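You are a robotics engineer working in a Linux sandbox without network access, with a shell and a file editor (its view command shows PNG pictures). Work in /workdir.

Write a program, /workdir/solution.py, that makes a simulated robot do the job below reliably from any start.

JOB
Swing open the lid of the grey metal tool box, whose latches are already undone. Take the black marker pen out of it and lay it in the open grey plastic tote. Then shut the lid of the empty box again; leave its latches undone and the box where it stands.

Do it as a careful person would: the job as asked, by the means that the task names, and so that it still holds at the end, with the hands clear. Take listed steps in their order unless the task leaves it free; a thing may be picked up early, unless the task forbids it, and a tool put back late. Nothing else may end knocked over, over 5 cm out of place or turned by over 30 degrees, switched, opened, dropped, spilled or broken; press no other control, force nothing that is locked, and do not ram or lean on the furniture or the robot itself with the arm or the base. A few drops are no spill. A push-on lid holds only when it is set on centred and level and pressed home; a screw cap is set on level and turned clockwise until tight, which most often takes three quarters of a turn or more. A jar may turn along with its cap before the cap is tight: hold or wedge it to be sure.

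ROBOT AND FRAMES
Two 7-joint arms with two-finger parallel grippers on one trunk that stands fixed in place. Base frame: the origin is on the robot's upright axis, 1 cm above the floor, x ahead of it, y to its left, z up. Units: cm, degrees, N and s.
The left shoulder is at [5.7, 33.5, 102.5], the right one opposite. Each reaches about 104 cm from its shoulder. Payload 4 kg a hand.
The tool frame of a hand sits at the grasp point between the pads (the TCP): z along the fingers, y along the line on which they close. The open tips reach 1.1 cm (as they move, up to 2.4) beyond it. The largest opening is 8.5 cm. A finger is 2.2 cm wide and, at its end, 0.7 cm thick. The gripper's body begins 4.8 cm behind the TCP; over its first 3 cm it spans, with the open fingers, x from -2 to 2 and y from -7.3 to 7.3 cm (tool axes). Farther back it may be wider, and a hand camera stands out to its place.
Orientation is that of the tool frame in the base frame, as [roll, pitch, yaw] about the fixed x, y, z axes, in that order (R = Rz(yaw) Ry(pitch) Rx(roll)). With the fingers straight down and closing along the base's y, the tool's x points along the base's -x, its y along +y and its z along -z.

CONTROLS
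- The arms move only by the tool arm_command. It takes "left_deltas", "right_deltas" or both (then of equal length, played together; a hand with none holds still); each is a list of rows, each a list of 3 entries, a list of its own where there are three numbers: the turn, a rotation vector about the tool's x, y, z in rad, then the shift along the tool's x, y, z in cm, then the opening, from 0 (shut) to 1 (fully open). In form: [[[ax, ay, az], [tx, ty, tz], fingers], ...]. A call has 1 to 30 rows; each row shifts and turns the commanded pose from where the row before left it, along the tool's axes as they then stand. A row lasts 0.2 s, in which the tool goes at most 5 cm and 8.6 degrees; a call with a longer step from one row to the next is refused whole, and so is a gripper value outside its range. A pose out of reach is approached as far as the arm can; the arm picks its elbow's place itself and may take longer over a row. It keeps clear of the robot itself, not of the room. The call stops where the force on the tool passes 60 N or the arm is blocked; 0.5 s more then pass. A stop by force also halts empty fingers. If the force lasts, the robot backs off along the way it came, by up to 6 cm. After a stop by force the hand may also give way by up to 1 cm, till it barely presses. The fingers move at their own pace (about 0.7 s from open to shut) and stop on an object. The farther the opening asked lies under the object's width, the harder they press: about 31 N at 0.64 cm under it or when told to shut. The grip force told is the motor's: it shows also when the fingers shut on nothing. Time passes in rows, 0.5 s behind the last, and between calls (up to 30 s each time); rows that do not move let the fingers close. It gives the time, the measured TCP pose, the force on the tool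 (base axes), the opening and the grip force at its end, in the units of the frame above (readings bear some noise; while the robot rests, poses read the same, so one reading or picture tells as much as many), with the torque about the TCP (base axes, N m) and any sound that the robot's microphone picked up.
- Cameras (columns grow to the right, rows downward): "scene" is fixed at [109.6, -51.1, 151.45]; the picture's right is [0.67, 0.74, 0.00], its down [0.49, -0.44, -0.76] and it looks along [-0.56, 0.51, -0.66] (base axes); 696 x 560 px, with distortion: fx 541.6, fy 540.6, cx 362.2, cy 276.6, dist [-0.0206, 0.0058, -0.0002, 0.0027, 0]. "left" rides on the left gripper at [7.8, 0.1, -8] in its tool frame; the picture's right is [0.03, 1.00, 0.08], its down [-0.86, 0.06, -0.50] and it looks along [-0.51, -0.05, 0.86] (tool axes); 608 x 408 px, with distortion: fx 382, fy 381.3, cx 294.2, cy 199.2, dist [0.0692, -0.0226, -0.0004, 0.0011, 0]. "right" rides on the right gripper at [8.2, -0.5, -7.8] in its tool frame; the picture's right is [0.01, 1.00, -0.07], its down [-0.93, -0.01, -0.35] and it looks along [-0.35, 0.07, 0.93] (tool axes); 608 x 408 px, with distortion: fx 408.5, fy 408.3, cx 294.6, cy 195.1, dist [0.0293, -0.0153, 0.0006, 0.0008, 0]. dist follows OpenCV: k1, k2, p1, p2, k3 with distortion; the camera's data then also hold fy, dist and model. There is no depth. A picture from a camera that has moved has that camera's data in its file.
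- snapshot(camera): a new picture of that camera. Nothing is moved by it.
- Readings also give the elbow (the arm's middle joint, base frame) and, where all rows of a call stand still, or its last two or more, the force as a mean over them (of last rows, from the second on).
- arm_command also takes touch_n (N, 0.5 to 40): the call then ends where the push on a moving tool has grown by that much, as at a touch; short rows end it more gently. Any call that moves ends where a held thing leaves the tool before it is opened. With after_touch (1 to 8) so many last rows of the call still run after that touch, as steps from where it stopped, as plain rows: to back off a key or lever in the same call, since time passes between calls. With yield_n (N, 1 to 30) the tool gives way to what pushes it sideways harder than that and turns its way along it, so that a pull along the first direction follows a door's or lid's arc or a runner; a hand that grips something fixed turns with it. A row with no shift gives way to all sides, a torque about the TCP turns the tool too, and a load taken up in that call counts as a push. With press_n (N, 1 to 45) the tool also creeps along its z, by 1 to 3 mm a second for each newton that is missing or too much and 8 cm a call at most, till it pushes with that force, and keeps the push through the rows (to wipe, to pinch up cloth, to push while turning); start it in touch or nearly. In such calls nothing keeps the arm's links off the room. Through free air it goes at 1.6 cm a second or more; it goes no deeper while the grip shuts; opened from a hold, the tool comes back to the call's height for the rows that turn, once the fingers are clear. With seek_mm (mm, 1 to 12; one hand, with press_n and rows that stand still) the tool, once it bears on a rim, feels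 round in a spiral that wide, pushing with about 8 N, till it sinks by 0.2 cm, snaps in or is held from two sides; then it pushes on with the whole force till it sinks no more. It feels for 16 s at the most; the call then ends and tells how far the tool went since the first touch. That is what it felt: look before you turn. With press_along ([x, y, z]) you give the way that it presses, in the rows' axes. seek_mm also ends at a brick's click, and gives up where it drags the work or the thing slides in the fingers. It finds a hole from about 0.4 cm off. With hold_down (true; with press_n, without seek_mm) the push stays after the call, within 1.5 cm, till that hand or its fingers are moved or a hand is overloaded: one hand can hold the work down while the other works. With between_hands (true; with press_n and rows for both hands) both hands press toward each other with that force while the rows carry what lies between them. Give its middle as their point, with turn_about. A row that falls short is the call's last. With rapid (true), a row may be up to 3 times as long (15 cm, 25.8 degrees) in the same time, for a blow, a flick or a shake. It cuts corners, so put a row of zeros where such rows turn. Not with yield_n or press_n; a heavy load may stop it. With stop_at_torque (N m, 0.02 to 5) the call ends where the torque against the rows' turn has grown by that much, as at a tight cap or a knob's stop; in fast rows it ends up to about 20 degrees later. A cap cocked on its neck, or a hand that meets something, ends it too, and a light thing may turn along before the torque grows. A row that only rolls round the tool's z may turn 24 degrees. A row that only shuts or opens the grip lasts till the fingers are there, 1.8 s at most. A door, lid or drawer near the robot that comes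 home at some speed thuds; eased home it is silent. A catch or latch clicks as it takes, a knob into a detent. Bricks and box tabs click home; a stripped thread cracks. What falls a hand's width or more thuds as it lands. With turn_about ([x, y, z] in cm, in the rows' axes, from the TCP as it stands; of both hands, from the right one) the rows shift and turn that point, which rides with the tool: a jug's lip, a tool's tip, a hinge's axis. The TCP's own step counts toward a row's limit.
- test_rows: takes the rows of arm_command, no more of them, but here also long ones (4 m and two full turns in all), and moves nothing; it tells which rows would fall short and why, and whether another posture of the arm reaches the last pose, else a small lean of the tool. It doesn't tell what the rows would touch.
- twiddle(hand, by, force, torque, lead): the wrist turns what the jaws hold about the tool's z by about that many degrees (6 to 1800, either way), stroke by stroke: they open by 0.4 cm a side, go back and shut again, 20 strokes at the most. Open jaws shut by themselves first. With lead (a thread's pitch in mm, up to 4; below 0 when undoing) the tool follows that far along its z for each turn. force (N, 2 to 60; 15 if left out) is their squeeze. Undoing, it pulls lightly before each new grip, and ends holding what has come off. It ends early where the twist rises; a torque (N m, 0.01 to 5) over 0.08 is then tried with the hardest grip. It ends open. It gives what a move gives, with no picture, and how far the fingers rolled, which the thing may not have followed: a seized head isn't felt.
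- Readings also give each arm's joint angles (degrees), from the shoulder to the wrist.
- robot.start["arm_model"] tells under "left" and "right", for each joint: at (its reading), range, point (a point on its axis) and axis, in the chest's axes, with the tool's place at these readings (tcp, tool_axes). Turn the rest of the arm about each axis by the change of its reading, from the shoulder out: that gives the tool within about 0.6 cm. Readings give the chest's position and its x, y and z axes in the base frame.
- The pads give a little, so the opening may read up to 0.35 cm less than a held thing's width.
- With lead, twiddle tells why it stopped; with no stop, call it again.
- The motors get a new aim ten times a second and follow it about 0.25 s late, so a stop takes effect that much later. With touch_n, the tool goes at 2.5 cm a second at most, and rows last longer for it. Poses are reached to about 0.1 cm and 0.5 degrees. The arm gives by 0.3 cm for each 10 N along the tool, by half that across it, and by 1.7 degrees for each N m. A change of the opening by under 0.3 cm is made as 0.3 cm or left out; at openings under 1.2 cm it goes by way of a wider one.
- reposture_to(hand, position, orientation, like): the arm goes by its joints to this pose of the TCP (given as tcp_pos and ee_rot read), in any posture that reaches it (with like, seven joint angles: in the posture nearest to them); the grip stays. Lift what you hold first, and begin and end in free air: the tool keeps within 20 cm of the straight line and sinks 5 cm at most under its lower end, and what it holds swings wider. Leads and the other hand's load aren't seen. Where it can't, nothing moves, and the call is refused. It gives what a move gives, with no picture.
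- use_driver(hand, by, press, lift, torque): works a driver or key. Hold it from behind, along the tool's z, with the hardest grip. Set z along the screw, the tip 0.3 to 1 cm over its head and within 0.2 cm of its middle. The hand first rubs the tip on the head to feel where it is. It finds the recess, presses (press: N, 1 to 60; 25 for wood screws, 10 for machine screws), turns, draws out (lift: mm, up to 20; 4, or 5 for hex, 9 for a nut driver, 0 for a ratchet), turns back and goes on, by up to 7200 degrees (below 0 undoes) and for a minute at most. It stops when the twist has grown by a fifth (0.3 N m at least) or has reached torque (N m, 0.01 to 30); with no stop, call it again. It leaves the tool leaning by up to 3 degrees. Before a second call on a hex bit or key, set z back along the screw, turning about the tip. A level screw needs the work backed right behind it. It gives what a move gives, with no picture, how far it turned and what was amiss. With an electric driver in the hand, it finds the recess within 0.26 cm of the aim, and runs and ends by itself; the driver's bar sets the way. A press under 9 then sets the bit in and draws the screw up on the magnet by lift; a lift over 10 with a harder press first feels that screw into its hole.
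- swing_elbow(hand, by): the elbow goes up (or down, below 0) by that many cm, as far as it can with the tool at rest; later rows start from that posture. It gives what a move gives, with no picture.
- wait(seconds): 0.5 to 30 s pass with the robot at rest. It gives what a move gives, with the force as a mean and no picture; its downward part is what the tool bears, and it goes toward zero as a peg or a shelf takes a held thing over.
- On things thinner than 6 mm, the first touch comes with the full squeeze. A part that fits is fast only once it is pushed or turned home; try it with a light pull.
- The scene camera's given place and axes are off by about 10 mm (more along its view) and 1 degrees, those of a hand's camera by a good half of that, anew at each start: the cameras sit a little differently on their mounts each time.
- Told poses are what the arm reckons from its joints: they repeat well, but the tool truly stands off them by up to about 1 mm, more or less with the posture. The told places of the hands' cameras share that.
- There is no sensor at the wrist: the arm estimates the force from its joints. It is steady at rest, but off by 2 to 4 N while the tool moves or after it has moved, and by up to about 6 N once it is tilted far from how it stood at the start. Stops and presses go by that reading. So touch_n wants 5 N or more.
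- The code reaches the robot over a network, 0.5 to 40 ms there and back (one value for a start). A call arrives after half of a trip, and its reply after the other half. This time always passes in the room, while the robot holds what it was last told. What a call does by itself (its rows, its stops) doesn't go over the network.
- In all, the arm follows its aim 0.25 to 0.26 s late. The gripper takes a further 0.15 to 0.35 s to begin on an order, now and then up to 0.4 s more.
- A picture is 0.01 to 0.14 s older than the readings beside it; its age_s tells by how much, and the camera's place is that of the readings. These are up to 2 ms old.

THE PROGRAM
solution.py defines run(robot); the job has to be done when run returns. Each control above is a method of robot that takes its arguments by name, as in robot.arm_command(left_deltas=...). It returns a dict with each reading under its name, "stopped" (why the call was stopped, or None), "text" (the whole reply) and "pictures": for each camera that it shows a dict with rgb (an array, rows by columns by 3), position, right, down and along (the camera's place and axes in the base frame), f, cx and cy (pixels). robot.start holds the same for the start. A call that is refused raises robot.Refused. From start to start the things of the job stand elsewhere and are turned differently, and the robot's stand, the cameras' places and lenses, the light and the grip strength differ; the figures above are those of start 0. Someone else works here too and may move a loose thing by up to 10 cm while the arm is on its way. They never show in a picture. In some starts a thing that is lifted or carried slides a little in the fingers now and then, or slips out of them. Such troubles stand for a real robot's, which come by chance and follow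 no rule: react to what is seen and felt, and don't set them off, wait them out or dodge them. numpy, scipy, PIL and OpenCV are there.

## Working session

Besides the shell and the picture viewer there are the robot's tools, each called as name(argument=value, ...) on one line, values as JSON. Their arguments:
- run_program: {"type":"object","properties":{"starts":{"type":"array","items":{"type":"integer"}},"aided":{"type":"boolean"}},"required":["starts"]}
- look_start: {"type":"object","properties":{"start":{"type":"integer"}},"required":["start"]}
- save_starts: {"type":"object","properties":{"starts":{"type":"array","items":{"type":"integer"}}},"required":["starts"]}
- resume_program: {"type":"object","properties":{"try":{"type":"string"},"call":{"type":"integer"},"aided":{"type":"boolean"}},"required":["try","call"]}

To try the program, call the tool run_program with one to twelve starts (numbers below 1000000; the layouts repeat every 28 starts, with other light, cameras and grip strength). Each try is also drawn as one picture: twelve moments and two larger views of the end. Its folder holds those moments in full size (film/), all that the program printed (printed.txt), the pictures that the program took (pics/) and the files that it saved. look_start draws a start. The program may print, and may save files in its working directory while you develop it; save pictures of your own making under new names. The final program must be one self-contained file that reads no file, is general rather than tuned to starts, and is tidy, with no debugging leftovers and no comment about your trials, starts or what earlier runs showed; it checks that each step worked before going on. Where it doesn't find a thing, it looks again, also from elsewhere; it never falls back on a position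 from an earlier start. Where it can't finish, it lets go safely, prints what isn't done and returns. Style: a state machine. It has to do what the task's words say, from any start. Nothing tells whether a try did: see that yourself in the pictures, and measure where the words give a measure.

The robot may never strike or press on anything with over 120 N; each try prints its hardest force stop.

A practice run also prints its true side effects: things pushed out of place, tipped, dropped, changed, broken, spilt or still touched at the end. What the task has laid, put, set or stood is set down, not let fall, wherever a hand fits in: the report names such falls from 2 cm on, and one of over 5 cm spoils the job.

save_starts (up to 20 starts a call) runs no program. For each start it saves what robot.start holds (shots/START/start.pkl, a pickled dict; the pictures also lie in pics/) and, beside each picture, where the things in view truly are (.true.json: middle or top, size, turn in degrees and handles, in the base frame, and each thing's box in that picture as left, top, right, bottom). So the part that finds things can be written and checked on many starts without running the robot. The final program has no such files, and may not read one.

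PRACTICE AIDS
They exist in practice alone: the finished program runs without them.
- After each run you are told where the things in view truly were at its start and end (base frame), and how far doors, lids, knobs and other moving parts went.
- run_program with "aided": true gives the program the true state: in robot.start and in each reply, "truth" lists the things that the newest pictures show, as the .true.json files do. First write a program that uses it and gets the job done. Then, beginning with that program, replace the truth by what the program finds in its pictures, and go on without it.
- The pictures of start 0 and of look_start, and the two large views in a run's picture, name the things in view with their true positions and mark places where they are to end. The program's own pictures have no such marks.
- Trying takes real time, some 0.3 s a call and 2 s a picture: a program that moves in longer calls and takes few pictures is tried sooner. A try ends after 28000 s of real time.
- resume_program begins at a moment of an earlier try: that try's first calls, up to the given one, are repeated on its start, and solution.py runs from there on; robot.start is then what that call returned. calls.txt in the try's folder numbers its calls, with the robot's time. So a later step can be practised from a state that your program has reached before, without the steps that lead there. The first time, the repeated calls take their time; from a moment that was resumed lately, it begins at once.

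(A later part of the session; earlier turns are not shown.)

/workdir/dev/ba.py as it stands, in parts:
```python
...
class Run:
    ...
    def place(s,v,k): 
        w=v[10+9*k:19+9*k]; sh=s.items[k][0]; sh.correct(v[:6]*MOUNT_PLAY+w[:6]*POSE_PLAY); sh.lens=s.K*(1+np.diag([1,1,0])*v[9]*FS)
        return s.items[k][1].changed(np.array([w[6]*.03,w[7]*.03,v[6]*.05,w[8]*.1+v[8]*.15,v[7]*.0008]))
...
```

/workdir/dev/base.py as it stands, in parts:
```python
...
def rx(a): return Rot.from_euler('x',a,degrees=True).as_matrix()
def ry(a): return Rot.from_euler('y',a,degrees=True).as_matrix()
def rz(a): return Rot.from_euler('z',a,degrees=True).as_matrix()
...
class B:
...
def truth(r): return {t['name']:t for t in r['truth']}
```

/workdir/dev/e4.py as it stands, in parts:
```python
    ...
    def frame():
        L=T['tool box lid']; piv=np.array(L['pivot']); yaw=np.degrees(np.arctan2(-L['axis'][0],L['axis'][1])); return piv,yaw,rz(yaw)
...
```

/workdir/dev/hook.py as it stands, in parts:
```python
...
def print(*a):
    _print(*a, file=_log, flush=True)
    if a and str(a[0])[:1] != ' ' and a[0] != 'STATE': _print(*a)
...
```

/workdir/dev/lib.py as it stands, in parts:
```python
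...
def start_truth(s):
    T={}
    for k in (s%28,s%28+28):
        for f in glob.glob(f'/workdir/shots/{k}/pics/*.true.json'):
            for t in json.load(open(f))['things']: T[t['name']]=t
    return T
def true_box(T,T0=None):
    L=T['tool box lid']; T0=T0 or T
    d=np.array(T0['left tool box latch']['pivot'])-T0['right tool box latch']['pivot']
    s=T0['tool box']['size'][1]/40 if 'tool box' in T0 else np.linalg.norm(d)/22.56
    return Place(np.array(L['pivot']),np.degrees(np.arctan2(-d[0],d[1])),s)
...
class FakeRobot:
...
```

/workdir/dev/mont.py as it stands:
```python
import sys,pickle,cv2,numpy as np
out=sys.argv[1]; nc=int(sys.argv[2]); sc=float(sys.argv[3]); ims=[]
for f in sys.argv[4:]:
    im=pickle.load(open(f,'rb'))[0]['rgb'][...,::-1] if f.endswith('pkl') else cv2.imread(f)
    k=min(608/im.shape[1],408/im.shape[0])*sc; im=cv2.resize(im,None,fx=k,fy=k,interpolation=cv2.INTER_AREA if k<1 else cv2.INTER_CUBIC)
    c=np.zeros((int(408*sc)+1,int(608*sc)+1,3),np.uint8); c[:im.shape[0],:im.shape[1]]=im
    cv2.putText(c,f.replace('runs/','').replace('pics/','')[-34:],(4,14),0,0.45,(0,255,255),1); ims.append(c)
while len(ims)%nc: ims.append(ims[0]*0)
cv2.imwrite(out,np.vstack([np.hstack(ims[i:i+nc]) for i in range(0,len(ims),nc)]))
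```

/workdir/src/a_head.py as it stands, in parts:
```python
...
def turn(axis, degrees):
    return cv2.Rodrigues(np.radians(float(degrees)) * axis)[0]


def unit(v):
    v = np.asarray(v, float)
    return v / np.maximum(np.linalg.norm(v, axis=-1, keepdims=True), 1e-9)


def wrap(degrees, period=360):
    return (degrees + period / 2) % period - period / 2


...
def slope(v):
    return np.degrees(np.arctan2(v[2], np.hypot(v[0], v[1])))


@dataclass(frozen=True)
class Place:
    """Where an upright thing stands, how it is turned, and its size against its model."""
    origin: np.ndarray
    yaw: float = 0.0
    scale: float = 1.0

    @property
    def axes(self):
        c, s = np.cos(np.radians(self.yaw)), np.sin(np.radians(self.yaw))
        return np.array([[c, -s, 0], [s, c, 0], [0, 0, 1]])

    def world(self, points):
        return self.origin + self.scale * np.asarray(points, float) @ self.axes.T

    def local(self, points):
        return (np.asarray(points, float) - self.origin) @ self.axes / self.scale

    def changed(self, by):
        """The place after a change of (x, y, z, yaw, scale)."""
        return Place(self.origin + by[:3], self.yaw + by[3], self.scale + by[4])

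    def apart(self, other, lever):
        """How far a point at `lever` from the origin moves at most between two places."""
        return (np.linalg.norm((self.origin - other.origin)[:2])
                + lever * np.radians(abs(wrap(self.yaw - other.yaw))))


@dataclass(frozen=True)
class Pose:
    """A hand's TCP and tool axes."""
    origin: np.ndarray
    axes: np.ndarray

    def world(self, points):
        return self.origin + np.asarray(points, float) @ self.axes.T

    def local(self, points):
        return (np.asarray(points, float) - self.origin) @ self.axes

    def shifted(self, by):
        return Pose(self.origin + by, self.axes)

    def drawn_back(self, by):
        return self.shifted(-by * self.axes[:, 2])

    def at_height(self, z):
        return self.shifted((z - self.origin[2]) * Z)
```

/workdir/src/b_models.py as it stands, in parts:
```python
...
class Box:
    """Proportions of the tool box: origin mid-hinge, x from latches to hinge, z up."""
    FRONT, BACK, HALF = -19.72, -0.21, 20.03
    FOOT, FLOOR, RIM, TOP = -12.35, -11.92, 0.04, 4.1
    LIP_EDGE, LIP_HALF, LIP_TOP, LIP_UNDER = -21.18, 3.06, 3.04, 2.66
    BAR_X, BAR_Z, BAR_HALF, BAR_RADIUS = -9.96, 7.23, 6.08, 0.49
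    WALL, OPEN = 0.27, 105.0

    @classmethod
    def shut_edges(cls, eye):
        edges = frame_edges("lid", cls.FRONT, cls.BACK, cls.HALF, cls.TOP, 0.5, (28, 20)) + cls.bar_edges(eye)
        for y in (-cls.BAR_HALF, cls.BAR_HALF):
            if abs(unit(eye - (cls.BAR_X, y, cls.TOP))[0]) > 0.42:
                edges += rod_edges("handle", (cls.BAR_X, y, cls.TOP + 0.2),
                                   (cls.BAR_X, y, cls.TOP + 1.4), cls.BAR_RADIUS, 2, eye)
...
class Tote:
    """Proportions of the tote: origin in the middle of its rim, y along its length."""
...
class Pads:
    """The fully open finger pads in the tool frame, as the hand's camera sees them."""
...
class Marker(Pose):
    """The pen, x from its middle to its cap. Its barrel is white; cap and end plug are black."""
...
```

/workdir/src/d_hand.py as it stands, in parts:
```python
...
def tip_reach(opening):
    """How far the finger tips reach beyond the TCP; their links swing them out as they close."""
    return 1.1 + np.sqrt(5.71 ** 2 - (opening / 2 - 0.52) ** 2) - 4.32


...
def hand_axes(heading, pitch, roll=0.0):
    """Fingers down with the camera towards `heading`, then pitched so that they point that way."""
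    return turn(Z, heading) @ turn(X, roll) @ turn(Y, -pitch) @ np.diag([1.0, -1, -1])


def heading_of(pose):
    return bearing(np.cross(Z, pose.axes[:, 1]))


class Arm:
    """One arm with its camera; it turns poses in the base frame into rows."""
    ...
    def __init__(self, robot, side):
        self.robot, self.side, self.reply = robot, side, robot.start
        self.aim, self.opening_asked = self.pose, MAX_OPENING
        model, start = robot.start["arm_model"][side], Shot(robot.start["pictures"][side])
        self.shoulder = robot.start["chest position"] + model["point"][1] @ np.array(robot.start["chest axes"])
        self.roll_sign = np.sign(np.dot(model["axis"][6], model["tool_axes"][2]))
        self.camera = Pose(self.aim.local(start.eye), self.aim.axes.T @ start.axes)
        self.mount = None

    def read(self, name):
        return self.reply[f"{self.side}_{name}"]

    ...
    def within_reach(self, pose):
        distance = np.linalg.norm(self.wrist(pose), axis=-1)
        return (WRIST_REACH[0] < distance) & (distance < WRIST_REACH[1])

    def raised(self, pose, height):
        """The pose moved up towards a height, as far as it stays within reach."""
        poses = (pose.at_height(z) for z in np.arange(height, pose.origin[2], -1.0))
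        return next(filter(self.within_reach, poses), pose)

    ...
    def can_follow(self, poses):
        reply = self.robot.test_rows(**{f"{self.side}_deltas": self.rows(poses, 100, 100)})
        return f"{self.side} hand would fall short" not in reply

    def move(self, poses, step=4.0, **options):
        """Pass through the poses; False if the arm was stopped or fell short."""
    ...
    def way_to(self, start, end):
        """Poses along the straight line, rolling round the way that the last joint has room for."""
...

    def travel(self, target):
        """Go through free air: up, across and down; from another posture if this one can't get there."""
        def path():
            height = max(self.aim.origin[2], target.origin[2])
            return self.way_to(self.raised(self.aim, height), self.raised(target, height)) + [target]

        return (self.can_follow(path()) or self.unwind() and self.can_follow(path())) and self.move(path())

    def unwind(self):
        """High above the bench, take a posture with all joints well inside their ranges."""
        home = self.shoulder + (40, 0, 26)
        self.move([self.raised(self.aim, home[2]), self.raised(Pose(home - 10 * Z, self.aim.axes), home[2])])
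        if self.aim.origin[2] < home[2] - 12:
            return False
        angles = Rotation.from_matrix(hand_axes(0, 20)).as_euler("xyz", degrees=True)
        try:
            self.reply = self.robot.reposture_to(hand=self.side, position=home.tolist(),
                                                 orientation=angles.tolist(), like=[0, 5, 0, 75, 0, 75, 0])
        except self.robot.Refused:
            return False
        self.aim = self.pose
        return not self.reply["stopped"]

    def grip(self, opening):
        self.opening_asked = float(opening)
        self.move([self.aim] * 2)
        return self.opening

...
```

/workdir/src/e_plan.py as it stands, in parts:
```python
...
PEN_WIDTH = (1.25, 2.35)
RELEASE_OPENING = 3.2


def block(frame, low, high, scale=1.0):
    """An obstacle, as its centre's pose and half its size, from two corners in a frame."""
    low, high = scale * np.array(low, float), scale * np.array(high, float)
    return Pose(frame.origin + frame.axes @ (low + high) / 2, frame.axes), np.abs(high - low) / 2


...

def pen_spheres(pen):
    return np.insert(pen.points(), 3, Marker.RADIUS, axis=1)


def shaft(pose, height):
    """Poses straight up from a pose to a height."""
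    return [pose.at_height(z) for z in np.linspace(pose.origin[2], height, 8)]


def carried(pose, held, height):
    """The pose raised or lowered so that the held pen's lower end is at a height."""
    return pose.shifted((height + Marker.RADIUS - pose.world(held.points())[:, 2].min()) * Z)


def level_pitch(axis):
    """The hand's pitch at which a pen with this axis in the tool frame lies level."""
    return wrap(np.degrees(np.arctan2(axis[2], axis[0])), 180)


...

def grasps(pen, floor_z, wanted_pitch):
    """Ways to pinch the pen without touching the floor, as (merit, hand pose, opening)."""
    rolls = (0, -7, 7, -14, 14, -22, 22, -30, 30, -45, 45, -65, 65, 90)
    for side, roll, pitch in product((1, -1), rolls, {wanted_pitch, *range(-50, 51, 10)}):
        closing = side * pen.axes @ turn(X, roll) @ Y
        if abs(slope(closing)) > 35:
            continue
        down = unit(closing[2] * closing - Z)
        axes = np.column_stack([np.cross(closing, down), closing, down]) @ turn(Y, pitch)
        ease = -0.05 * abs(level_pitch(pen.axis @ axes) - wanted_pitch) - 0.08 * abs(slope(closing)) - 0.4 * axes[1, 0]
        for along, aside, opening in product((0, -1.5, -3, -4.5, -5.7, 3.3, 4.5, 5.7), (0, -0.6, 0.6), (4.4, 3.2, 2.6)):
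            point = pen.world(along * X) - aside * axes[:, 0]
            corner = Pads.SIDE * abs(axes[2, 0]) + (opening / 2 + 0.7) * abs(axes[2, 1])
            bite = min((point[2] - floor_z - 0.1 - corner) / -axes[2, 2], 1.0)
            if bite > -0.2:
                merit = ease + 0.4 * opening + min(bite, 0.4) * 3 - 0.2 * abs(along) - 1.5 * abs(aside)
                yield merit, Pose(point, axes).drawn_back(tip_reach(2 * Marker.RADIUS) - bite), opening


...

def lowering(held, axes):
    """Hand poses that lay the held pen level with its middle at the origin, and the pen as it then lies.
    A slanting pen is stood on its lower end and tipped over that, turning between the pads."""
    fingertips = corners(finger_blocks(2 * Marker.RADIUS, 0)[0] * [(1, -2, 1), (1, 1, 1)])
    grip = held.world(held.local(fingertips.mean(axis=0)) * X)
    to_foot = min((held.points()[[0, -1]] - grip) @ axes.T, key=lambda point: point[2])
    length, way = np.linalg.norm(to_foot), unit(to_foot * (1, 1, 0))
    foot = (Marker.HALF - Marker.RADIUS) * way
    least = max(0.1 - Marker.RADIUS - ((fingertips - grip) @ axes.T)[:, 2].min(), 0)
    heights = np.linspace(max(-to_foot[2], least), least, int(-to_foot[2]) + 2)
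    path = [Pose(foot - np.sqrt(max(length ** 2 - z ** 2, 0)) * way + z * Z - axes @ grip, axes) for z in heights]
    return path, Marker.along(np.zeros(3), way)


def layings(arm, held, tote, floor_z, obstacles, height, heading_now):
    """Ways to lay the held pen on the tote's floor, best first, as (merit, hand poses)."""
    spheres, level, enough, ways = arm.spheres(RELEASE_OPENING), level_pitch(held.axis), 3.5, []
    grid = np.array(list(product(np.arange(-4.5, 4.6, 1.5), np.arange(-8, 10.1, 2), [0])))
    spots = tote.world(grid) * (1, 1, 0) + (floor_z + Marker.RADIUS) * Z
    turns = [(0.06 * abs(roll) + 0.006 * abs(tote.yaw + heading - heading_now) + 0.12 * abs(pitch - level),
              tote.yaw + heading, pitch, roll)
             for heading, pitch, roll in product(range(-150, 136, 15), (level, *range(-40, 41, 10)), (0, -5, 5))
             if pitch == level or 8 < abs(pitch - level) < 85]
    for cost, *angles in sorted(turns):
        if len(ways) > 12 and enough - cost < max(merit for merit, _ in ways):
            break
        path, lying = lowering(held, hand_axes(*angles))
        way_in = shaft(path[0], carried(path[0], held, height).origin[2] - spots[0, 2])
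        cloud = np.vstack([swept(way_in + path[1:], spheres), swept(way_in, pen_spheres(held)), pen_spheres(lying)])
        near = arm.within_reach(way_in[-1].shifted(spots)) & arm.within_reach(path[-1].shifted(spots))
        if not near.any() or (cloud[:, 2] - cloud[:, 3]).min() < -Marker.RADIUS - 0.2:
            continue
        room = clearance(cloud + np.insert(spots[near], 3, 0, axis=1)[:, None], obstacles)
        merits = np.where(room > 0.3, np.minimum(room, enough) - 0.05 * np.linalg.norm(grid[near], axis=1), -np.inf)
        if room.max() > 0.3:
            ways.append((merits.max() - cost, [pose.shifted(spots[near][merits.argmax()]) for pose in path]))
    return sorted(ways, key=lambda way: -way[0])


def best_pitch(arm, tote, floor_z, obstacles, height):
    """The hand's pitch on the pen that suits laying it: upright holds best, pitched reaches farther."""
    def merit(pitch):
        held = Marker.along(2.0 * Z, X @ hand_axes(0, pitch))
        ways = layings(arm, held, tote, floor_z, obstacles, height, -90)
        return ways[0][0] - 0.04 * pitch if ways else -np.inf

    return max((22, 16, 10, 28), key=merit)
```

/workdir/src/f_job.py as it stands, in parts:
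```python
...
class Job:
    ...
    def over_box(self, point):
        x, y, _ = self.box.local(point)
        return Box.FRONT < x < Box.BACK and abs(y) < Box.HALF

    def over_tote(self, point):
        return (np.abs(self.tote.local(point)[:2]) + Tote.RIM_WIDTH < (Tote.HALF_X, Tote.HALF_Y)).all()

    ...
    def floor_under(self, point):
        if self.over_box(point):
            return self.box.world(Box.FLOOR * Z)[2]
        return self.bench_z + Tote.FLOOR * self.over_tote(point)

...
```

View /workdir/dev/v.png

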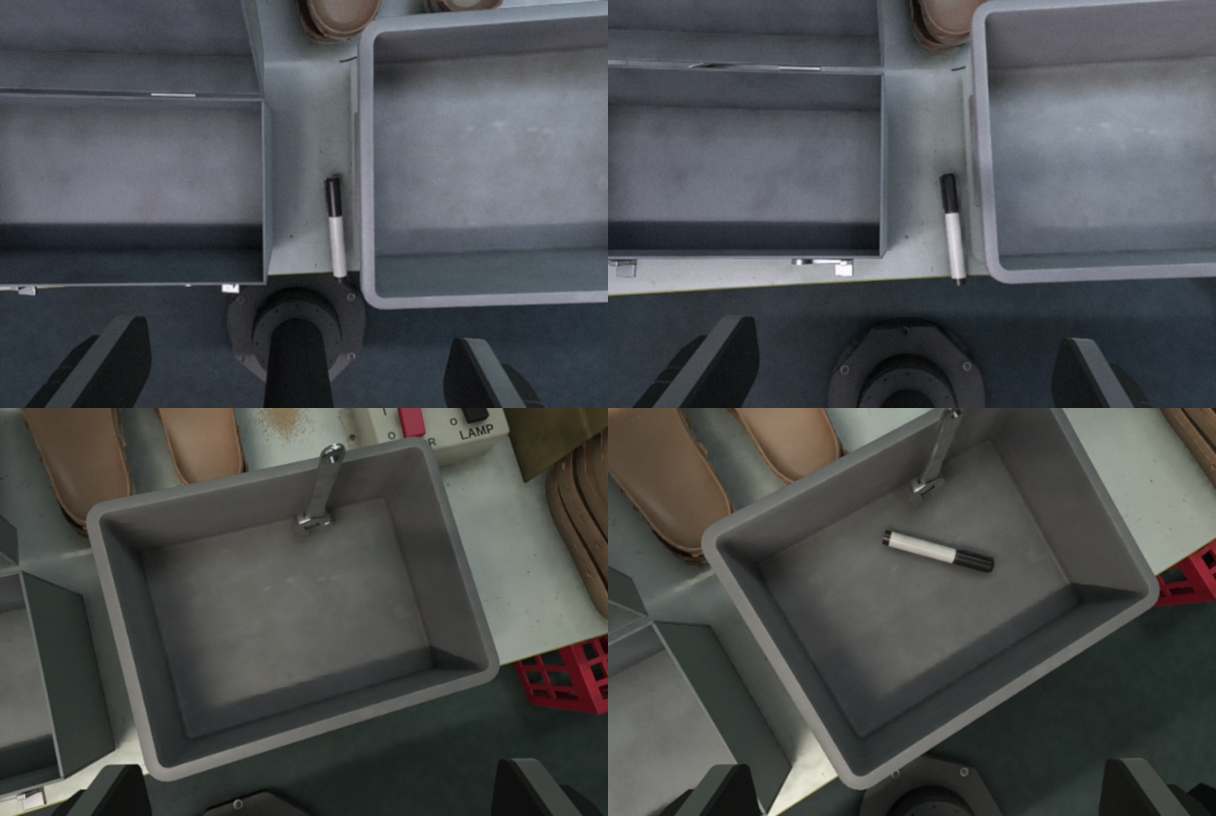

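```bash
cd /workdir && rm -rf dev/src_v2 && cp -r src dev/src_v2 && python3 - <<'EOF'
p='src/e_plan.py'
s=open(p).read()
a=s.index('def block('); b=s.index('def pen_spheres(')
s=s[:a]+'''def beyond(offsets):
    """The distance from a block, given how far a point lies outside each pair of its faces."""
    return np.linalg.norm(np.maximum(offsets, 0), axis=-1) + np.minimum(offsets.max(axis=-1), 0)


def block(frame, scale, low, high):
    """A block between two corners in a frame. Each obstacle is a function: the distance of points from it."""
    def distance(points):
        p = (points - frame.origin) @ frame.axes / scale
        return scale * beyond(np.maximum(low - p, p - high))

    return distance


def wall(place, half, corner, thickness, depth, taper=0.0):
    """The wall round a level opening with rounded corners, from the opening down."""
    def distance(points):
        p = place.local(points)
        out = beyond(np.abs(p[..., :2]) - half + corner) - corner - taper * p[..., 2]
        offsets = np.maximum(-out, out - thickness), np.maximum(p[..., 2] - 0.3, -depth - p[..., 2])
        return place.scale * beyond(np.stack(offsets, axis=-1))

    return distance


def open_box_obstacles(box):
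    lid = Pose(box.origin, box.axes @ turn(Y, Box.OPEN))
    opening = replace(box, origin=box.world((Box.FRONT + Box.BACK) / 2 * X))
    return [wall(opening, np.array([(Box.BACK - Box.FRONT) / 2, Box.HALF]) - 0.4, 0, 0.4, -Box.FOOT),
            block(lid, box.scale, (Box.LIP_EDGE, -Box.HALF, Box.RIM), (Box.BACK, Box.HALF, Box.BAR_Z)),
            block(box, box.scale, (Box.FRONT - 2, -Box.LATCH_HALF, -5), (Box.FRONT, Box.LATCH_HALF, Box.RIM))]


def tote_obstacles(tote, clutter):
    half = np.array([Tote.HALF_X, Tote.HALF_Y]) - Tote.RIM_WIDTH
    things = [block(Pose(tote.world(pose.origin), tote.axes @ pose.axes), tote.scale, -size, size)
              for pose, size in clutter]
    return things + [wall(tote, half, 1.0, Tote.RIM_WIDTH, 3.5),
                     wall(tote, half, 2.0, 0.6, Tote.HEIGHT + 1, (half[0] - Tote.FLOOR_X) / Tote.HEIGHT)]


def swept(poses, spheres):
    """The spheres of the tool frame at all of the poses."""
    return np.vstack([np.column_stack([pose.world(spheres[:, :3]), spheres[:, 3]]) for pose in poses])


def clearance(spheres, obstacles):
    """The least gap between the obstacles and a set of spheres, or each of a stack of sets."""
    return np.min([(distance(spheres[..., :3]) - spheres[..., 3]).min(axis=-1) for distance in obstacles], axis=0)


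def lowest(spheres):
    return (spheres[:, 2] - spheres[:, 3]).min()


'''+s[b:]
a=s.index('def shaft('); b=s.index('def carried(')
s=s[:a]+'''def line(pose, shift):
    return [pose.shifted(share * shift) for share in np.linspace(0, 1, 8)]


def shaft(pose, height):
    return line(pose, (height - pose.origin[2]) * Z)


'''+s[b:]
a=s.index('def grasps('); b=s.index('def lowering(')
s=s[:a]+'''@dataclass(frozen=True)
class Reach:
    """A way for an arm to get at the pen: the hand's pose and opening there, and its first shift from there."""
    merit: float
    arm: Arm
    pose: Pose
    opening: float
    shift: np.ndarray


def pinches(pen, floor_z, wanted_pitch):
    """Ways to pinch the pen without touching the floor, as (merit, hand pose, opening)."""
    rolls = (0, -7, 7, -14, 14, -22, 22, -30, 30, -45, 45, -65, 65, 90)
    for side, roll, pitch in product((1, -1), rolls, {wanted_pitch, *range(-50, 61, 10)}):
        closing = side * pen.axes @ turn(X, roll) @ Y
        if abs(slope(closing)) > 35:
            continue
        down = unit(closing[2] * closing - Z)
        axes = np.column_stack([np.cross(closing, down), closing, down]) @ turn(Y, pitch)
        ease = -0.05 * abs(level_pitch(pen.axis @ axes) - wanted_pitch) - 0.08 * abs(slope(closing)) - 0.4 * axes[1, 0]
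        for along, aside, opening in product(PEN_SPOTS, (0, -0.6, 0.6), (4.4, 3.2, 2.6)):
            point = pen.world(along * X) - aside * axes[:, 0]
            corner = Pads.SIDE * abs(axes[2, 0]) + (opening / 2 + 0.7) * abs(axes[2, 1])
            bite = min((point[2] - floor_z - 0.1 - corner) / -axes[2, 2], 1.0)
            if bite + 0.5 * abs(np.sin(np.radians(pitch))) > 0:
                merit = ease + 0.4 * opening + min(bite, 0.4) * 3 - 0.2 * abs(along) - 1.5 * abs(aside)
                yield merit, Pose(point, axes).drawn_back(tip_reach(2 * Marker.RADIUS) - bite), opening


def plan_grasps(arm, pen, floor_z, obstacles, height, wanted_pitch, failed):
    """Reaches that pinch the pen and draw it out freely, in orientations other than the failed ones."""
    reaches, enough = [], 1.0
    snug = min(clearance(pen_spheres(pen), obstacles), 0) - 0.3
    for merit, pose, opening in sorted(pinches(pen, floor_z, wanted_pitch), key=lambda pinch: -pinch[0]):
        if any(merit + 3 * enough <= reach.merit for reach in reaches):
            break
        if not arm.within_reach(pose) or abs(heading_of(pose)) > 140 or any(map(pose.turned_like, failed)):
            continue
        spheres, held = arm.spheres(opening), pen.seen_from(pose)
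        if lowest(swept([pose], spheres)) < floor_z - 0.2 or clearance(swept([pose], spheres), obstacles) < 0.1:
            continue
        for cost, shift in enumerate((5 * Z, -6 * pose.axes[:, 2], -14 * pose.axes[:, 2])):
            top = carried(pose.shifted(shift), held, height)
            path = line(pose, shift) + shaft(pose.shifted(shift), top.origin[2])
            room = clearance(swept(path, spheres), obstacles)
            if arm.within_reach(top) and room > 0.1 and clearance(swept(path, pen_spheres(held)), obstacles) > snug:
                reaches.append(Reach(merit + 3 * min(room, enough) - 0.3 * cost, arm, pose, opening, shift))
    return reaches


def plan_strokes(arm, pen, goal, obstacles, height, failed):
    """Reaches that set the shut fingertips on the pen's back and draw it towards a goal."""
    reaches, spheres, way = [], arm.spheres(0), (goal - pen.origin) * (1, 1, 0)
    for along, heading, pitch in product(PEN_SPOTS, range(-130, 131, 10), range(-28, 29, 7)):
        pose = Pose(pen.world(along * X), hand_axes(heading, pitch)).drawn_back(tip_reach(0) + Marker.RADIUS)
        if any(map(pose.turned_like, failed)) or clearance(swept([pose], spheres), obstacles) < 0.1:
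            continue
        for share in (1, 0.6, 0.3):
            path = shaft(pose, height) + line(pose, share * way) + shaft(pose.shifted(share * way), height)
            room = clearance(swept(path, spheres), obstacles)
            if room > 0.1 and all(map(arm.within_reach, path)):
                lead = along * pen.axis @ unit(way) - 0.5 * abs(along)
                merit = 3 * min(room, 1.0) + 2 * share + 0.2 * lead - 0.06 * abs(pitch)
                reaches.append(Reach(merit, arm, pose, 0.0, share * way))
    return reaches


'''+s[b:]
s=s.replace("(cloud[:, 2] - cloud[:, 3]).min() <","lowest(cloud) <")
s=s.replace("RELEASE_OPENING = 3.2\n","PEN_SPOTS = (0, -1.5, -3, -4.5, -5.7, 3.3, 4.5, 5.7)\nRELEASE_OPENING = 3.2\n")
s=s.replace("max((22, 16, 10, 28), key=merit)","max((22, 16, 10, 28, 0), key=merit)")
open(p,'w').write(s)

p='src/a_head.py'
s=open(p).read()
s=s.replace('''        return self.shifted((z - self.origin[2]) * Z)
''','''        return self.shifted((z - self.origin[2]) * Z)

    def seen_from(self, frame):
        return type(self)(frame.local(self.origin), frame.axes.T @ self.axes)

    def turned_like(self, other):
        return (self.axes * other.axes).sum() > 1 + 2 * np.cos(np.radians(12))
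''')
open(p,'w').write(s)

p='src/d_hand.py'
s=open(p).read()
a=s.index('    def travel('); b=s.index('    def grip(')
s=s[:a]+'''    def travel(self, target):
        """Go through free air: up, across and down. Starts anew from the home posture
        if the present one can't get there or arrives with the shoulder near its end."""
        def go():
            height = max(self.aim.origin[2], target.origin[2])
            path = self.way_to(self.raised(self.aim, height), self.raised(target, height)) + [target]
            return self.can_follow(path) and self.move(path)

        return go() and abs(self.read("joint angles")[0]) < 120 or self.unwind() and go()

    def unwind(self):
        """High above the bench, take the home posture, with all joints well inside their ranges."""
        home = self.home.origin
        self.move([self.raised(self.aim, home[2]), self.raised(Pose(home - 10 * Z, self.aim.axes), home[2])])
        if self.aim.origin[2] < home[2] - 12:
            return False
        angles = Rotation.from_matrix(self.home.axes).as_euler("xyz", degrees=True)
        try:
            self.reply = self.robot.reposture_to(hand=self.side, position=home.tolist(),
                                                 orientation=angles.tolist(), like=[0, 5, 0, 75, 0, 75, 0])
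        except self.robot.Refused:
            return False
        self.aim = self.pose
        return not self.reply["stopped"]

'''+s[b:]
s=s.replace('''        self.mount = None
''','''        self.home = Pose(self.shoulder + (40, 0, 26), hand_axes(0, 20))
        self.mount = None
''')
open(p,'w').write(s)
EOF
cat > dev/t7.py <<'EOF'
exec(open('/workdir/dev/lib.py').read())
def job(k):
    j=Job(FakeRobot(k)); T=start_truth(k); j.box=true_box(T); t=T['grey tote']; j.tote=Place(np.array(t['centre'][:2]+[t['foot_top_z'][1]]),wrap(t['yaw']+90,180),t['size'][0]/35.5)
    j.clutter=[(Pose(np.array([-9.75,5.85,-.8] if k==12 else [9.2,-6,-.3]),turn(Z,-65)),np.array([3.5,1.4,10.5]))]; return j
def ang(p): return [round(heading_of(p)),round(slope(p.axes[:,0])),round(slope(p.axes[:,1]))]
def one(k):
    out=[]
    j=job(k); b=j.box; t=time.time(); fz=j.bench_z+.35; h=j.carry_height; arms=[Arm(j.robot,s) for s in('left','right')]
    pitch={a:best_pitch(a,j.tote,fz,j.obstacles,h) for a in arms}; gap=-b.local(j.tote.world((0,Tote.HALF_Y,0)))[1]*b.scale-20*b.scale
    out.append(f"{k} pitch {list(pitch.values())} {time.time()-t:.1f}s gap {gap:.1f}")
    def pen(x,y,z,hd,sl,dx=0,dy=0): return Marker.along(b.world((x,y,Box.FLOOR))+b.axes@(dx,dy,z),turn(Z,b.yaw+hd)@turn(Y,-sl)@X)
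    def tp(x,y,hd): return Marker.along(np.append(j.tote.world((x,y,0))[:2],fz+.9),turn(Z,j.tote.yaw+hd)@X)
    for name,p in dict(norm=pen(-10,0,.9,-90,0),lean=pen(-10,-19.7,6.5,-90,66,0,3),front=pen(-19.4,0,.9,-90,0,1),back=pen(-.5,0,.9,-90,0,-1),
        gaplean=pen(-10,-20,6.1,90,66,0,-3),gapfront=pen(-17,-20,.5,0,0,0,-gap+.7),gapback=pen(-3,-20,.5,0,0,0,-gap+.7),rim=pen(-10,-20,12.9*b.scale,-90,0,0,-3),totelean=Marker.along(j.tote.world((0,13,-5)),j.tote.axes@(0,.4,.9)),
        totefar=tp(2.6,-3.3,-135),totewall=tp(0,14.4,0)).items():
        t=time.time(); g=sum((plan_grasps(a,p,j.floor_under(p.origin),j.obstacles,h,pitch[a],[]) for a in arms),[]); t1=time.time()
        if not g:
            goal=b.world((-10,0,0)) if j.over_box(p.origin) else j.tote.world((-2,2,0)) if j.over_tote(p.origin) else (b.world((Box.FRONT,-Box.HALF,0))+j.tote.world((-Tote.HALF_X,Tote.HALF_Y,0)))/2+4*X
            g=sum((plan_strokes(a,p,goal,j.obstacles,h+3,[]) for a in arms),[]); g=g and max(g,key=lambda r:r.merit)
            out.append(f"   {name} NO GRASP {t1-t:.1f}s stroke {g and (g.arm.side,ang(g.pose),round(g.merit,1),g.shift)} {time.time()-t1:.1f}s"); continue
        g=max(g,key=lambda r:r.merit-(r.arm.side=='right'))
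        held=p.seen_from(g.pose); w=layings(g.arm,held,j.tote,fz,j.obstacles,h,heading_of(g.pose))
        out.append(f"   {name} {g.arm.side} {ang(g.pose)} m {g.merit:.1f} o {g.opening} out {np.linalg.norm(g.shift):.0f} {held.origin} lp {level_pitch(held.axis):.0f} lay {len(w)} {w and (round(w[0][0],1).item(),ang(w[0][1][0]))} {t1-t:.1f}s {time.time()-t1:.1f}s")
    return '\n'.join(out)
if __name__=='__main__':
    from multiprocessing import Pool
    for r in Pool(4).map(one,[int(a) for a in sys.argv[1:]]): print(r)
EOF
nproc; OMP_NUM_THREADS=1 python3 dev/t7.py 12 7 16 17
```

```text
2multiprocessing.pool.RemoteTraceback: 
"""
Traceback (most recent call last):
  File "/workdir/dev/t7.py", line 9, in one
    pitch={a:best_pitch(a,j.tote,fz,j.obstacles,h) for a in arms}; gap=-b.local(j.tote.world((0,Tote.HALF_Y,0)))[1]*b.scale-20*b.scale
                                    ^^^^^^^^^^^
  File "<string>", line 1013, in obstacles
  File "<string>", line 767, in open_box_obstacles
AttributeError: type object 'Box' has no attribute 'LATCH_HALF'
"""

The above exception was the direct cause of the following exception:

Traceback (most recent call last):
  File "/workdir/dev/t7.py", line 27, in <module>
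    for r in Pool(4).map(one,[int(a) for a in sys.argv[1:]]): print(r)
             ~~~~~~~~~~~^^^^^^^^^^^^^^^^^^^^^^^^^^^^^^^^^^^^
AttributeError: type object 'Box' has no attribute 'LATCH_HALF'
```

```bash
cd /workdir && sed -i 's/    WALL, OPEN = 0.27, 105.0/    WALL, LATCH_HALF, OPEN = 0.27, 14.0, 105.0/' src/b_models.py && OMP_NUM_THREADS=1 python3 dev/t7.py 12 7 16 17
```

```text
12 pitch [28, 0] 6.8s gap 14.6
   norm left [-94, 28, 0] m 6.1 o 4.4 out 5 [ 0.   -0.    2.16] lp 28 lay 13 (2.3, [-64, 28, 0]) 0.5s 0.5s
   lean left [86, -40, 0] m 5.6 o 4.4 out 5 [0.   0.   1.48] lp 26 lay 15 (1.5, [-64, 26, 0]) 2.5s 0.5s
   front NO GRASP 3.9s stroke [] 2.4s
   back NO GRASP 2.4s stroke [] 1.3s
   gaplean left [-94, 0, 0] m 4.5 o 4.4 out 5 [0.   0.   1.48] lp 66 lay 13 (-0.7, [-79, 40, 0]) 1.3s 1.8s
   gapfront left [-4, 30, 7] m -0.5 o 3.2 out 6 [ 4.94 -0.    5.36] lp 30 lay 31 (1.5, [-79, 30, 0]) 2.8s 2.6s
   gapback NO GRASP 2.1s stroke ('left', [-90, 28, 0], np.float64(-0.1), array([-4.07,  2.36,  0.  ])) 2.5s
   rim left [-94, 28, 0] m 6.3 o 4.4 out 5 [-0.    0.    1.48] lp 28 lay 13 (2.3, [-64, 28, 0]) 0.7s 0.5s
   totelean right [92, 60, -3] m 5.2 o 4.4 out 5 [ 0.   -0.    1.48] lp -6 lay 13 (3.2, [86, -6, 0]) 2.2s 0.5s
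   totefar right [-139, 0, 0] m 6.2 o 4.4 out 5 [0.   0.   1.68] lp 0 lay 14 (3.1, [-139, 0, 0]) 0.6s 0.3s
   totewall NO GRASP 1.7s stroke ('right', [-80, -28, 0], np.float64(2.4), array([ -2.81, -12.02,   0.  ])) 1.5s
7 pitch [22, 0] 3.5s gap 4.8
   norm left [-93, 22, 0] m 6.3 o 4.4 out 5 [ 0.   -0.    2.06] lp 22 lay 15 (2.7, [-51, 22, 5]) 0.6s 0.2s
   lean left [87, -40, 0] m 5.5 o 4.4 out 5 [-0.   -0.    1.48] lp 26 lay 13 (2.5, [-51, 26, 0]) 1.2s 0.2s
   front NO GRASP 4.5s stroke ('left', [10, -21, 0], np.float64(-0.2), array([ 2.55, -0.12,  0.  ])) 2.1s
   back NO GRASP 2.0s stroke [] 1.4s
   gaplean right [-99, 10, -3] m -1.4 o 4.4 out 6 [-0.6  -0.    1.48] lp 76 lay 13 (-1.0, [-96, 40, 0]) 13.0s 1.7s
   gapfront left [-3, 48, 14] m -3.6 o 2.6 out 6 [ 3.06 -0.    6.88] lp 50 lay 16 (1.0, [-66, 40, 0]) 2.8s 1.7s
   gapback NO GRASP 2.0s stroke [] 1.4s
   rim left [-93, 22, 0] m 5.4 o 4.4 out 5 [0.6  0.   1.48] lp 22 lay 18 (2.7, [-36, 22, 5]) 0.8s 0.1s
   totelean right [84, 60, 0] m 5.5 o 4.4 out 5 [ 0.   -0.    1.48] lp -6 lay 13 (3.4, [84, -6, 0]) 1.7s 0.2s
   totefar right [39, 0, 7] m 4.0 o 4.4 out 5 [ 5.7  -0.    2.03] lp 0 lay 13 (3.3, [39, 0, 0]) 0.4s 0.2s
   totewall NO GRASP 1.1s stroke ('right', [-100, -28, 0], np.float64(2.7), array([ -3.42, -12.64,   0.  ])) 1.3s
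16 pitch [16, 0] 3.8s gap 8.7
   norm left [-90, 16, 0] m 6.3 o 4.4 out 5 [-0.   -0.    1.96] lp 16 lay 18 (2.9, [-72, 16, -5]) 0.5s 0.2s
   lean left [90, -50, 0] m 5.7 o 4.4 out 5 [0.   0.   1.48] lp 16 lay 23 (2.2, [-42, 16, 0]) 1.3s 0.3s
   front NO GRASP 4.4s stroke [] 2.3s
   back NO GRASP 3.3s stroke [] 1.4s
   gaplean left [-90, 0, 0] m 3.3 o 4.4 out 5 [0.   0.   1.48] lp 66 lay 18 (-0.4, [-87, 40, 0]) 2.7s 1.6s
   gapfront left [0, 50, 0] m 1.9 o 4.4 out 6 [ 3.06 -0.    6.21] lp 50 lay 25 (0.5, [-57, 40, 0]) 2.2s 2.5s
   gapback NO GRASP 2.2s stroke [] 1.4s
   rim left [-90, 16, 0] m 6.3 o 4.4 out 5 [-0.    0.    1.48] lp 16 lay 19 (2.8, [-72, 16, -5]) 0.7s 0.2s
   totelean right [93, 60, 0] m 5.5 o 4.4 out 5 [ 0.   -0.    1.48] lp -6 lay 13 (3.4, [108, -6, 0]) 1.3s 0.5s
   totefar right [-132, 0, 0] m 5.6 o 4.4 out 5 [-3.3  -0.    1.68] lp 0 lay 62 (2.4, [-102, 0, 0]) 0.6s 2.5s
   totewall NO GRASP 2.4s stroke ('right', [-90, -28, 0], np.float64(2.5), array([ -1.34, -12.38,   0.  ])) 2.0s
17 pitch [28, 0] 4.0s gap 6.0
   norm left [-92, 28, 0] m 6.1 o 4.4 out 5 [ 0.   -0.    2.16] lp 28 lay 13 (3.1, [-76, 28, 0]) 0.5s 0.3s
   lean left [88, -40, 0] m 5.6 o 4.4 out 5 [-0.   -0.    1.48] lp 26 lay 24 (2.1, [-76, 26, -5]) 1.3s 0.4s
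   front NO GRASP 4.2s stroke ('left', [-20, -21, 0], np.float64(-0.3), array([ 2.39, -0.08,  0.  ])) 2.5s
   back NO GRASP 2.2s stroke [] 1.3s
   gaplean left [-92, 10, 0] m 2.8 o 4.4 out 5 [ 0.   -0.    1.48] lp 76 lay 14 (-1.4, [-76, 40, 0]) 2.3s 1.3s
   gapfront left [-2, 50, 0] m 2.5 o 4.4 out 6 [ 3.06 -0.    6.19] lp 50 lay 19 (0.8, [-61, 40, 0]) 2.0s 1.9s
   gapback NO GRASP 2.0s stroke [] 1.4s
   rim left [-92, 28, 0] m 6.3 o 4.4 out 5 [-0.    0.    1.48] lp 28 lay 13 (3.3, [-76, 28, 0]) 0.7s 0.2s
   totelean right [89, 60, 0] m 5.5 o 4.4 out 5 [ 0.   -0.    1.48] lp -6 lay 13 (3.4, [104, -6, 0]) 1.4s 0.5s
   totefar right [-136, 0, 0] m 5.6 o 4.4 out 5 [-3.3   0.    1.68] lp 0 lay 32 (2.9, [-121, 0, 0]) 0.6s 1.2s
   totewall NO GRASP 2.3s stroke ('right', [-90, -28, 0], np.float64(2.7), array([ -2.18, -12.19,   0.  ])) 4.0s
```

```bash
cd /workdir && cat dev/base.py > solution.py && cat >> solution.py <<'EOF'
def run(robot):
    b=B(robot); p0,R0=b.pose('left')
    def pen():
        r=robot.snapshot(camera='left'); t=truth(r).get('marker pen')
        print('   PEN', t and (t['centre'],t['yaw'],t['foot_top_z'])); return t
    def ax(h,p,r=0): return rz(h)@rx(r)@ry(-p)@np.diag([1.,-1,-1])
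    t=pen(); up=np.array([0,0,1.])
    for name,R,d,along,kw in [('pitch20 fixed',ry(20)@ax(-60,0),[3,0,0],-1.5,{}),('pitch-20 press',ry(-20)@ax(-120,0),[-3,0,0],-1.5,dict(press_n=6)),
                              ('roll25 fixed',ry(25)@ax(-90,0),[3,0,0],-1.5,{}),('roll-25 press',ry(-25)@ax(-90,0),[-3,0,0],-1.5,dict(press_n=6)),
                              ('end fixed',ry(20)@ax(-60,0),[3,0,0],-5,{}),('axial fixed',ax(-90,0),[0,6,0],-3,{})]:
        print('=====',name)
        c=np.array(t['centre']); a=rz(t['yaw'])@[1,0,0]; a=a*-np.sign(a[1]); p=c+along*a-(2.47+0.9)*R[:,2]
        b.go('left',[(b.cmd['left'][0]*[1,1,0]+98*up,b.cmd['left'][1]),(p*[1,1,0]+98*up,R),(p+1.0*up,R)],g=0)
        b.go('left',[(p-0.8*up,R)],step=0.12,touch_n=6,tag='touch')
        q=b.cmd['left'][0]
        b.go('left',[(q+d,R)],step=0.2,tag='drag',**kw)
        b.cmd['left']=b.pose('left'); q=b.cmd['left'][0]
        b.go('left',[(q+1*up,R),(p+2*up,R),(p*[1,1,0]+98*up,R),(p*[1,1,0]+98*up,ax(-90,20))])
        t=pen() or t
EOF
```

```text
(no output)
```

resume_program(try="runs/012_start19", call=60, aided=true)

```text
start 19: the program ran to its end; ended at 262 s after 47 calls; force stops 0; side effects: none; picture: runs/014_start19/film.png
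truly, at the start (base frame, cm): tool box lid middle [63.5, 23.3, 91.4], turned to -0.0 degrees (shut 0.0, open 105.0); grey tote middle [65.1, -18.5, 82.3], turned -89.0 degrees; left tool box latch middle [53.6, 31.8, 85.6], turned to 80.0 degrees (shut 0.0, open 80.0); right tool box latch middle [53.6, 10.2, 85.6], turned to 80.0 degrees (shut 0.0, open 80.0)
truly, at the end (base frame, cm): tool box lid middle [79.6, 21.8, 96.6], turned to 105.0 degrees (shut 0.0, open 105.0); marker pen middle [67.1, 22.8, 77.7], turned -95.0 degrees; grey tote middle [65.1, -18.5, 82.3], turned -89.0 degrees; tool box middle [64.6, 23.0, 82.4], turned 175.0 degrees; left tool box latch middle [55.2, 32.4, 85.6], turned to 80.0 degrees (shut 0.0, open 80.0); bench scale tare button middle [79.4, 28.8, 78.2], slid to -0.0 (shut 0.0, open 0.2); right tool box latch middle [53.5, 10.8, 85.6], turned to 80.0 degrees (shut 0.0, open 80.0); bench scale middle [87.8, 34.6, 77.2], turned -88.0 degrees; lot ticket middle [82.4, 48.7, 76.3], turned -86.0 degrees; perforated left midsole middle [94.5, 15.3, 77.8], turned -93.0 degrees; black rubber string middle [77.4, -5.3, 76.4]; untrimmed left sole middle [91.6, -0.1, 80.6], turned -86.0 degrees; untrimmed left sole middle [91.9, 0.2, 77.8], turned -91.0 degrees
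truly, parts that move: tool box lid turns from 0 (shut) to 105 (open) degrees: -0 at the start, -0 to 105 on the way, 105 at the end; left tool box latch turns from 0 (shut) to 80 (open) degrees: 80 at the start, 80 to 80 on the way, 80 at the end; right tool box latch turns from 0 (shut) to 80 (open) degrees: 80 at the start, 80 to 80 on the way, 80 at the end; bench scale tare button slides from 0 (shut) to 2 (open) mm: -0 at the start, -0 to -0 on the way, -0 at the end
, 10, 14, 71] stopped in row 22 (left hand): the force on the tool changed by as much as was asked; the commanded pose now lies on the row's line, as far along as the tool got [] [105.0]
drag left t 209.8 [62.13 24.9  80.54] err [ 1.28  0.01 -0.04] 0.5 F [11.6, -0.4, 14.9] M [0.08, 1.08, 0.14] w 0.0 25.1 q [14, 39, 5, 108, 10, 8, 69] None [] [105.0]
 left t 212.4 [62.67 24.83 96.89] err [-0.81  0.04 -1.11] 0.2 F [-0.1, -0.1, 2.0] M [0.14, -0.09, 0.03] w 0.0 24.3 q [-9, 40, -13, 67, -12, 73, 93] None [] [105.0]
   PEN ([62.9, 23.3, 77.6], -97.0, [76.7, 78.5])
===== end fixed
 left t 215.4 [64.2  28.18 81.59] err [-0.46 -0.08 -0.18] 3.1 F [-4.5, -0.2, 15.2] M [-1.04, -1.49, -0.16] w 0.0 25.4 q [4, 64, 0, 45, -2, 89, 58] None [] [105.0]
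[]
touch left t 217.2 [64.41 28.15 81.38] err [-0.25 -0.11  1.41] 4.9 F [1.1, 0.9, 0.7] M [-0.21, 0.26, -0.08] w 0.0 25.7 q [3, 63, 0, 47, -3, 86, 59] stopped in row 7 (left hand): the force on the tool changed by as much as was asked; the commanded pose now lies on the row's line, as far along as the tool got [] [105.0]
drag left t 220.8 [67.63 28.   81.82] err [ 0.22 -0.15  0.44] 1.0 F [-4.6, 0.1, 7.0] M [-0.64, -0.59, -0.18] w 0.0 24.9 q [4, 75, 1, 19, -3, 105, 57] None [] [105.0]
['row 6 (row 6: joint 6 at its end (1 is at the shoulder); short by 2.9 cm and 1.0 degrees)']
 left t 223.0 [64.57 28.33 94.71] err [-0.09  0.07 -3.29] 44.5 F [0.6, 0.8, -0.1] M [-0.15, 0.1, -0.01] w 0.0 24.6 q [4, 66, 1, 17, -2, 118, 55] None [] [105.0]
   PEN ([67.1, 22.7, 77.7], -95.0, [76.2, 79.1])
===== axial fixed
['row 1 (row 1: joint 6 at its end (1 is at the shoulder); short by 2.3 cm and 0.0 degrees)']
 left t 223.8 [64.37 28.28 95.69] err [-2.99  2.59 13.62] 36.6 F [1.5, 0.3, -0.2] M [-0.1, 0.27, -0.05] w 0.0 24.7 q [4, 64, 1, 18, -2, 118, 55] None [] [105.0]
[]
touch left t 253.2 [67.38 25.84 80.79] err [0.02 0.15 0.52] 0.8 F [0.6, 0.5, 0.1] M [0.03, 0.08, 0.12] w 0.0 24.7 q [3, 55, -8, 64, 9, 61, 78] stopped in row 13 (left hand): the force on the tool changed by as much as was asked; the commanded pose now lies on the row's line, as far along as the tool got [] [105.0]
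drag left t 259.8 [67.29 31.85 80.76] err [-0.09  0.01 -0.03] 0.4 F [2.0, -1.0, 0.4] M [0.07, 0.3, 0.15] w 0.0 25.4 q [-3, 54, -9, 66, 9, 60, 83] None [] [105.0]
 left t 262.4 [67.46 25.76 98.14] err [0.1  0.07 0.14] 0.3 F [1.5, -0.8, 2.5] M [0.19, 0.22, -0.07] w 0.0 25.2 q [-11, 48, -19, 51, -6, 82, 89] None [] [105.0]
   PEN ([67.1, 22.8, 77.7], -95.0, [76.2, 79.1])
```

```bash
cd /workdir && cut -c1-215 runs/014_start19/printed.txt | head -32
```

```text
   PEN ([63.5, 23.4, 77.6], -90.0, [76.7, 78.5])
===== pitch20 fixed
['row 15 (row 15: joint 6 at its end (1 is at the shoulder); short by 0.4 cm and 3.0 degrees)']
 left t 89.0 [64.25 25.08 97.93] err [-0.4   0.18 16.16] 3.5 F [0.8, 0.8, 0.3] M [-0.1, 0.15, 0.06] w 0.0 25.2 q [6, 62, -4, 18, 0, 117, 49] None [] [105.0]
[]
touch left t 120.0 [64.71 24.98 81.81] err [0.06 0.08 1.84] 1.2 F [1.2, -1.6, 0.6] M [0.21, 0.19, -0.06] w 0.0 25.1 q [5, 68, -4, 36, 1, 95, 53] stopped in row 22 (left hand): the force on the tool changed by as muc
drag left t 123.6 [67.81 24.92 82.06] err [ 0.1  -0.06  0.25] 0.5 F [-0.1, -0.7, 3.5] M [-0.21, -0.1, -0.12] w 0.0 25.2 q [6, 79, -3, 9, 1, 111, 53] None [] [105.0]
['row 6 (row 6: joint 6 at its end (1 is at the shoulder); short by 2.7 cm and 1.0 degrees)']
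 left t 128.7 [64.58 24.96 95.05] err [-0.07  0.06 -2.95] 43.6 F [1.3, 0.4, 0.5] M [-0.15, 0.17, 0.13] w 0.0 25.2 q [7, 66, 5, 16, -6, 118, 53] None [] [105.0]
   PEN ([66.5, 23.6, 77.6], -92.0, [76.7, 78.5])
===== pitch-20 press
['row 1 (row 1: joint 6 at its end (1 is at the shoulder); short by 2.1 cm and 0.0 degrees)']
 left t 129.7 [64.48 24.96 95.95] err [-0.92 -0.14 14.18] 71.0 F [1.4, 0.1, -0.6] M [-0.06, 0.22, 0.09] w 0.0 25.2 q [6, 65, -2, 16, 0, 118, 52] None [] [105.0]
[]
touch left t 158.6 [65.6  25.22 80.6 ] err [0.2  0.12 0.63] 2.7 F [4.9, -0.6, 0.0] M [-0.03, 0.52, 0.33] w 0.0 25.0 q [4, 44, -9, 94, 24, 26, 88] stopped in row 12 (left hand): the force on the tool changed by as mu
drag left t 162.2 [63.19 25.21 80.4 ] err [ 0.59 -0.01 -0.2 ] 1.5 F [10.1, -1.5, 10.4] M [-0.44, 1.55, 0.46] w 0.0 25.2 q [1, 42, -11, 99, 25, 22, 89] None [] [105.0]
 left t 165.1 [64.56 24.74 97.18] err [-0.84 -0.36 -0.82] 1.9 F [1.0, -0.9, 1.5] M [0.38, 0.14, 0.06] w 0.0 25.4 q [-12, 43, -22, 63, -4, 74, 88] None [] [105.0]
   PEN ([64.2, 23.3, 77.6], -97.0, [76.7, 78.5])
===== roll25 fixed
['row 5 (row 5: joint 6 at its end (1 is at the shoulder); short by 0.2 cm and 7.0 degrees)']
 left t 166.9 [64.78 24.52 97.1 ] err [-1.03 -0.27 15.45] 7.7 F [-0.5, -0.2, 1.2] M [0.04, -0.07, 0.12] w 0.0 25.0 q [5, 64, -6, 17, 0, 117, 82] None [] [105.0]
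[]
touch left t 189.7 [65.57 24.87 85.15] err [-0.24  0.08  5.3 ] 2.3 F [2.1, 1.0, 0.6] M [-0.19, 0.3, 0.0] w 0.0 24.8 q [6, 75, -5, 15, 1, 113, 82] stopped in row 14 (left hand): the force on the tool changed by as mu
drag left t 193.2 [66.52 24.86 85.19] err [-2.05 -0.01  0.04] 3.1 F [-5.2, 0.7, 4.4] M [-0.28, -0.3, -0.05] w 0.0 24.9 q [6, 79, -5, 5, 1, 118, 83] None [] [105.0]
['row 1 (row 1: joint 6 at its end (1 is at the shoulder); short by 1.0 cm and 3.0 degrees)']
 left t 193.9 [66.52 24.87 85.19] err [  0.71   0.08 -12.81] 29.2 F [-5.2, 0.7, 4.3] M [-0.29, -0.3, -0.06] w 0.0 24.2 q [6, 79, -5, 5, 1, 118, 83] None [] [105.0]
   PEN ([64.7, 23.3, 77.7], -98.0, [76.7, 78.6])
===== roll-25 press
['row 1 (row 1: joint 6 at its end (1 is at the shoulder); short by 2.4 cm and 0.0 degrees)']
 left t 194.8 [66.22 25.01 85.61] err [2.74 0.22 3.86] 47.5 F [1.5, 0.0, 0.1] M [0.0, 0.32, 0.0] w 0.0 25.1 q [6, 78, -4, 6, 1, 118, 83] None [] [105.0]
[]
touch left t 206.2 [63.85 24.89 80.58] err [0.37 0.1  0.63] 1.9 F [1.4, 0.0, -0.1] M [-0.06, 0.08, 0.22] w 0.0 24.9 q [12, 41, 2, 102, 10, 14, 71] stopped in row 22 (left hand): the force on the tool changed by as m
```

```bash
cd /workdir && ls runs/013_start19/pics | head; python3 dev/mont.py dev/v.png 2 1 $(ls runs/013_start19/pics/*left*.png | tail -1) runs/012_start19/p14_take_pen_l.pkl; grep -B3 -A3 "TRUTH marker" runs/012_start23/log.txt | head -12 | cut -c1-150
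```

```text
087_left.json
087_left.png
091_left.json
091_left.png
094_left.json
094_left.png
097_left.json
097_left.png
    arm l 91.1 [62.15, 28.04, 98.79] F [0.9, -0.1, 1.3] w 4.36 q [-21, 42, -36, 65, 8, 76, 79] 105.0 
    shot 13 left
    arm l 94.3 [62.17, 27.95, 83.49] F [1.4, -0.9, 1.9] w 4.36 q [-21, 51, -33, 78, 11, 55, 81] 105.0 
      TRUTH marker pen [62.0, 27.4, 76.8] -88.0 -> [61.9, 22.5, 76.8] -89.0 [75.9, 77.7]
      TRUTH marker pen [61.9, 22.5, 76.8] -89.0 -> [61.9, 20.9, 76.8] -89.0 [75.9, 77.7]
    shot 14 left
    arm l 96.7 [62.16, 27.96, 83.53] F [1.4, -0.7, 1.9] w 3.16 q [-21, 51, -33, 78, 11, 55, 81] 105.0 
    arm l 98.2 [62.15, 27.95, 95.85] F [0.6, 1.4, -1.3] w 3.16 q [-21, 43, -35, 69, 8, 72, 80] 105.0 
--
    arm l 123.2 [61.97, 21.54, 78.42] F [1.6, 0.7, 1.4] w 4.44 q [-10, 53, -24, 81, 4, 47, 82] 105.0 
    arm l 124.8 [61.93, 21.52, 78.54] F [0.5, -0.9, 2.7] w 1.68 q [-10, 53, -24, 81, 4, 47, 82] 105.0 
    arm l 126.5 [62.03, 21.51, 93.6] F [0.9, 0.5, -1.1] w 1.68 q [-10, 42, -26, 72, 2, 66, 79] 105.0 
```

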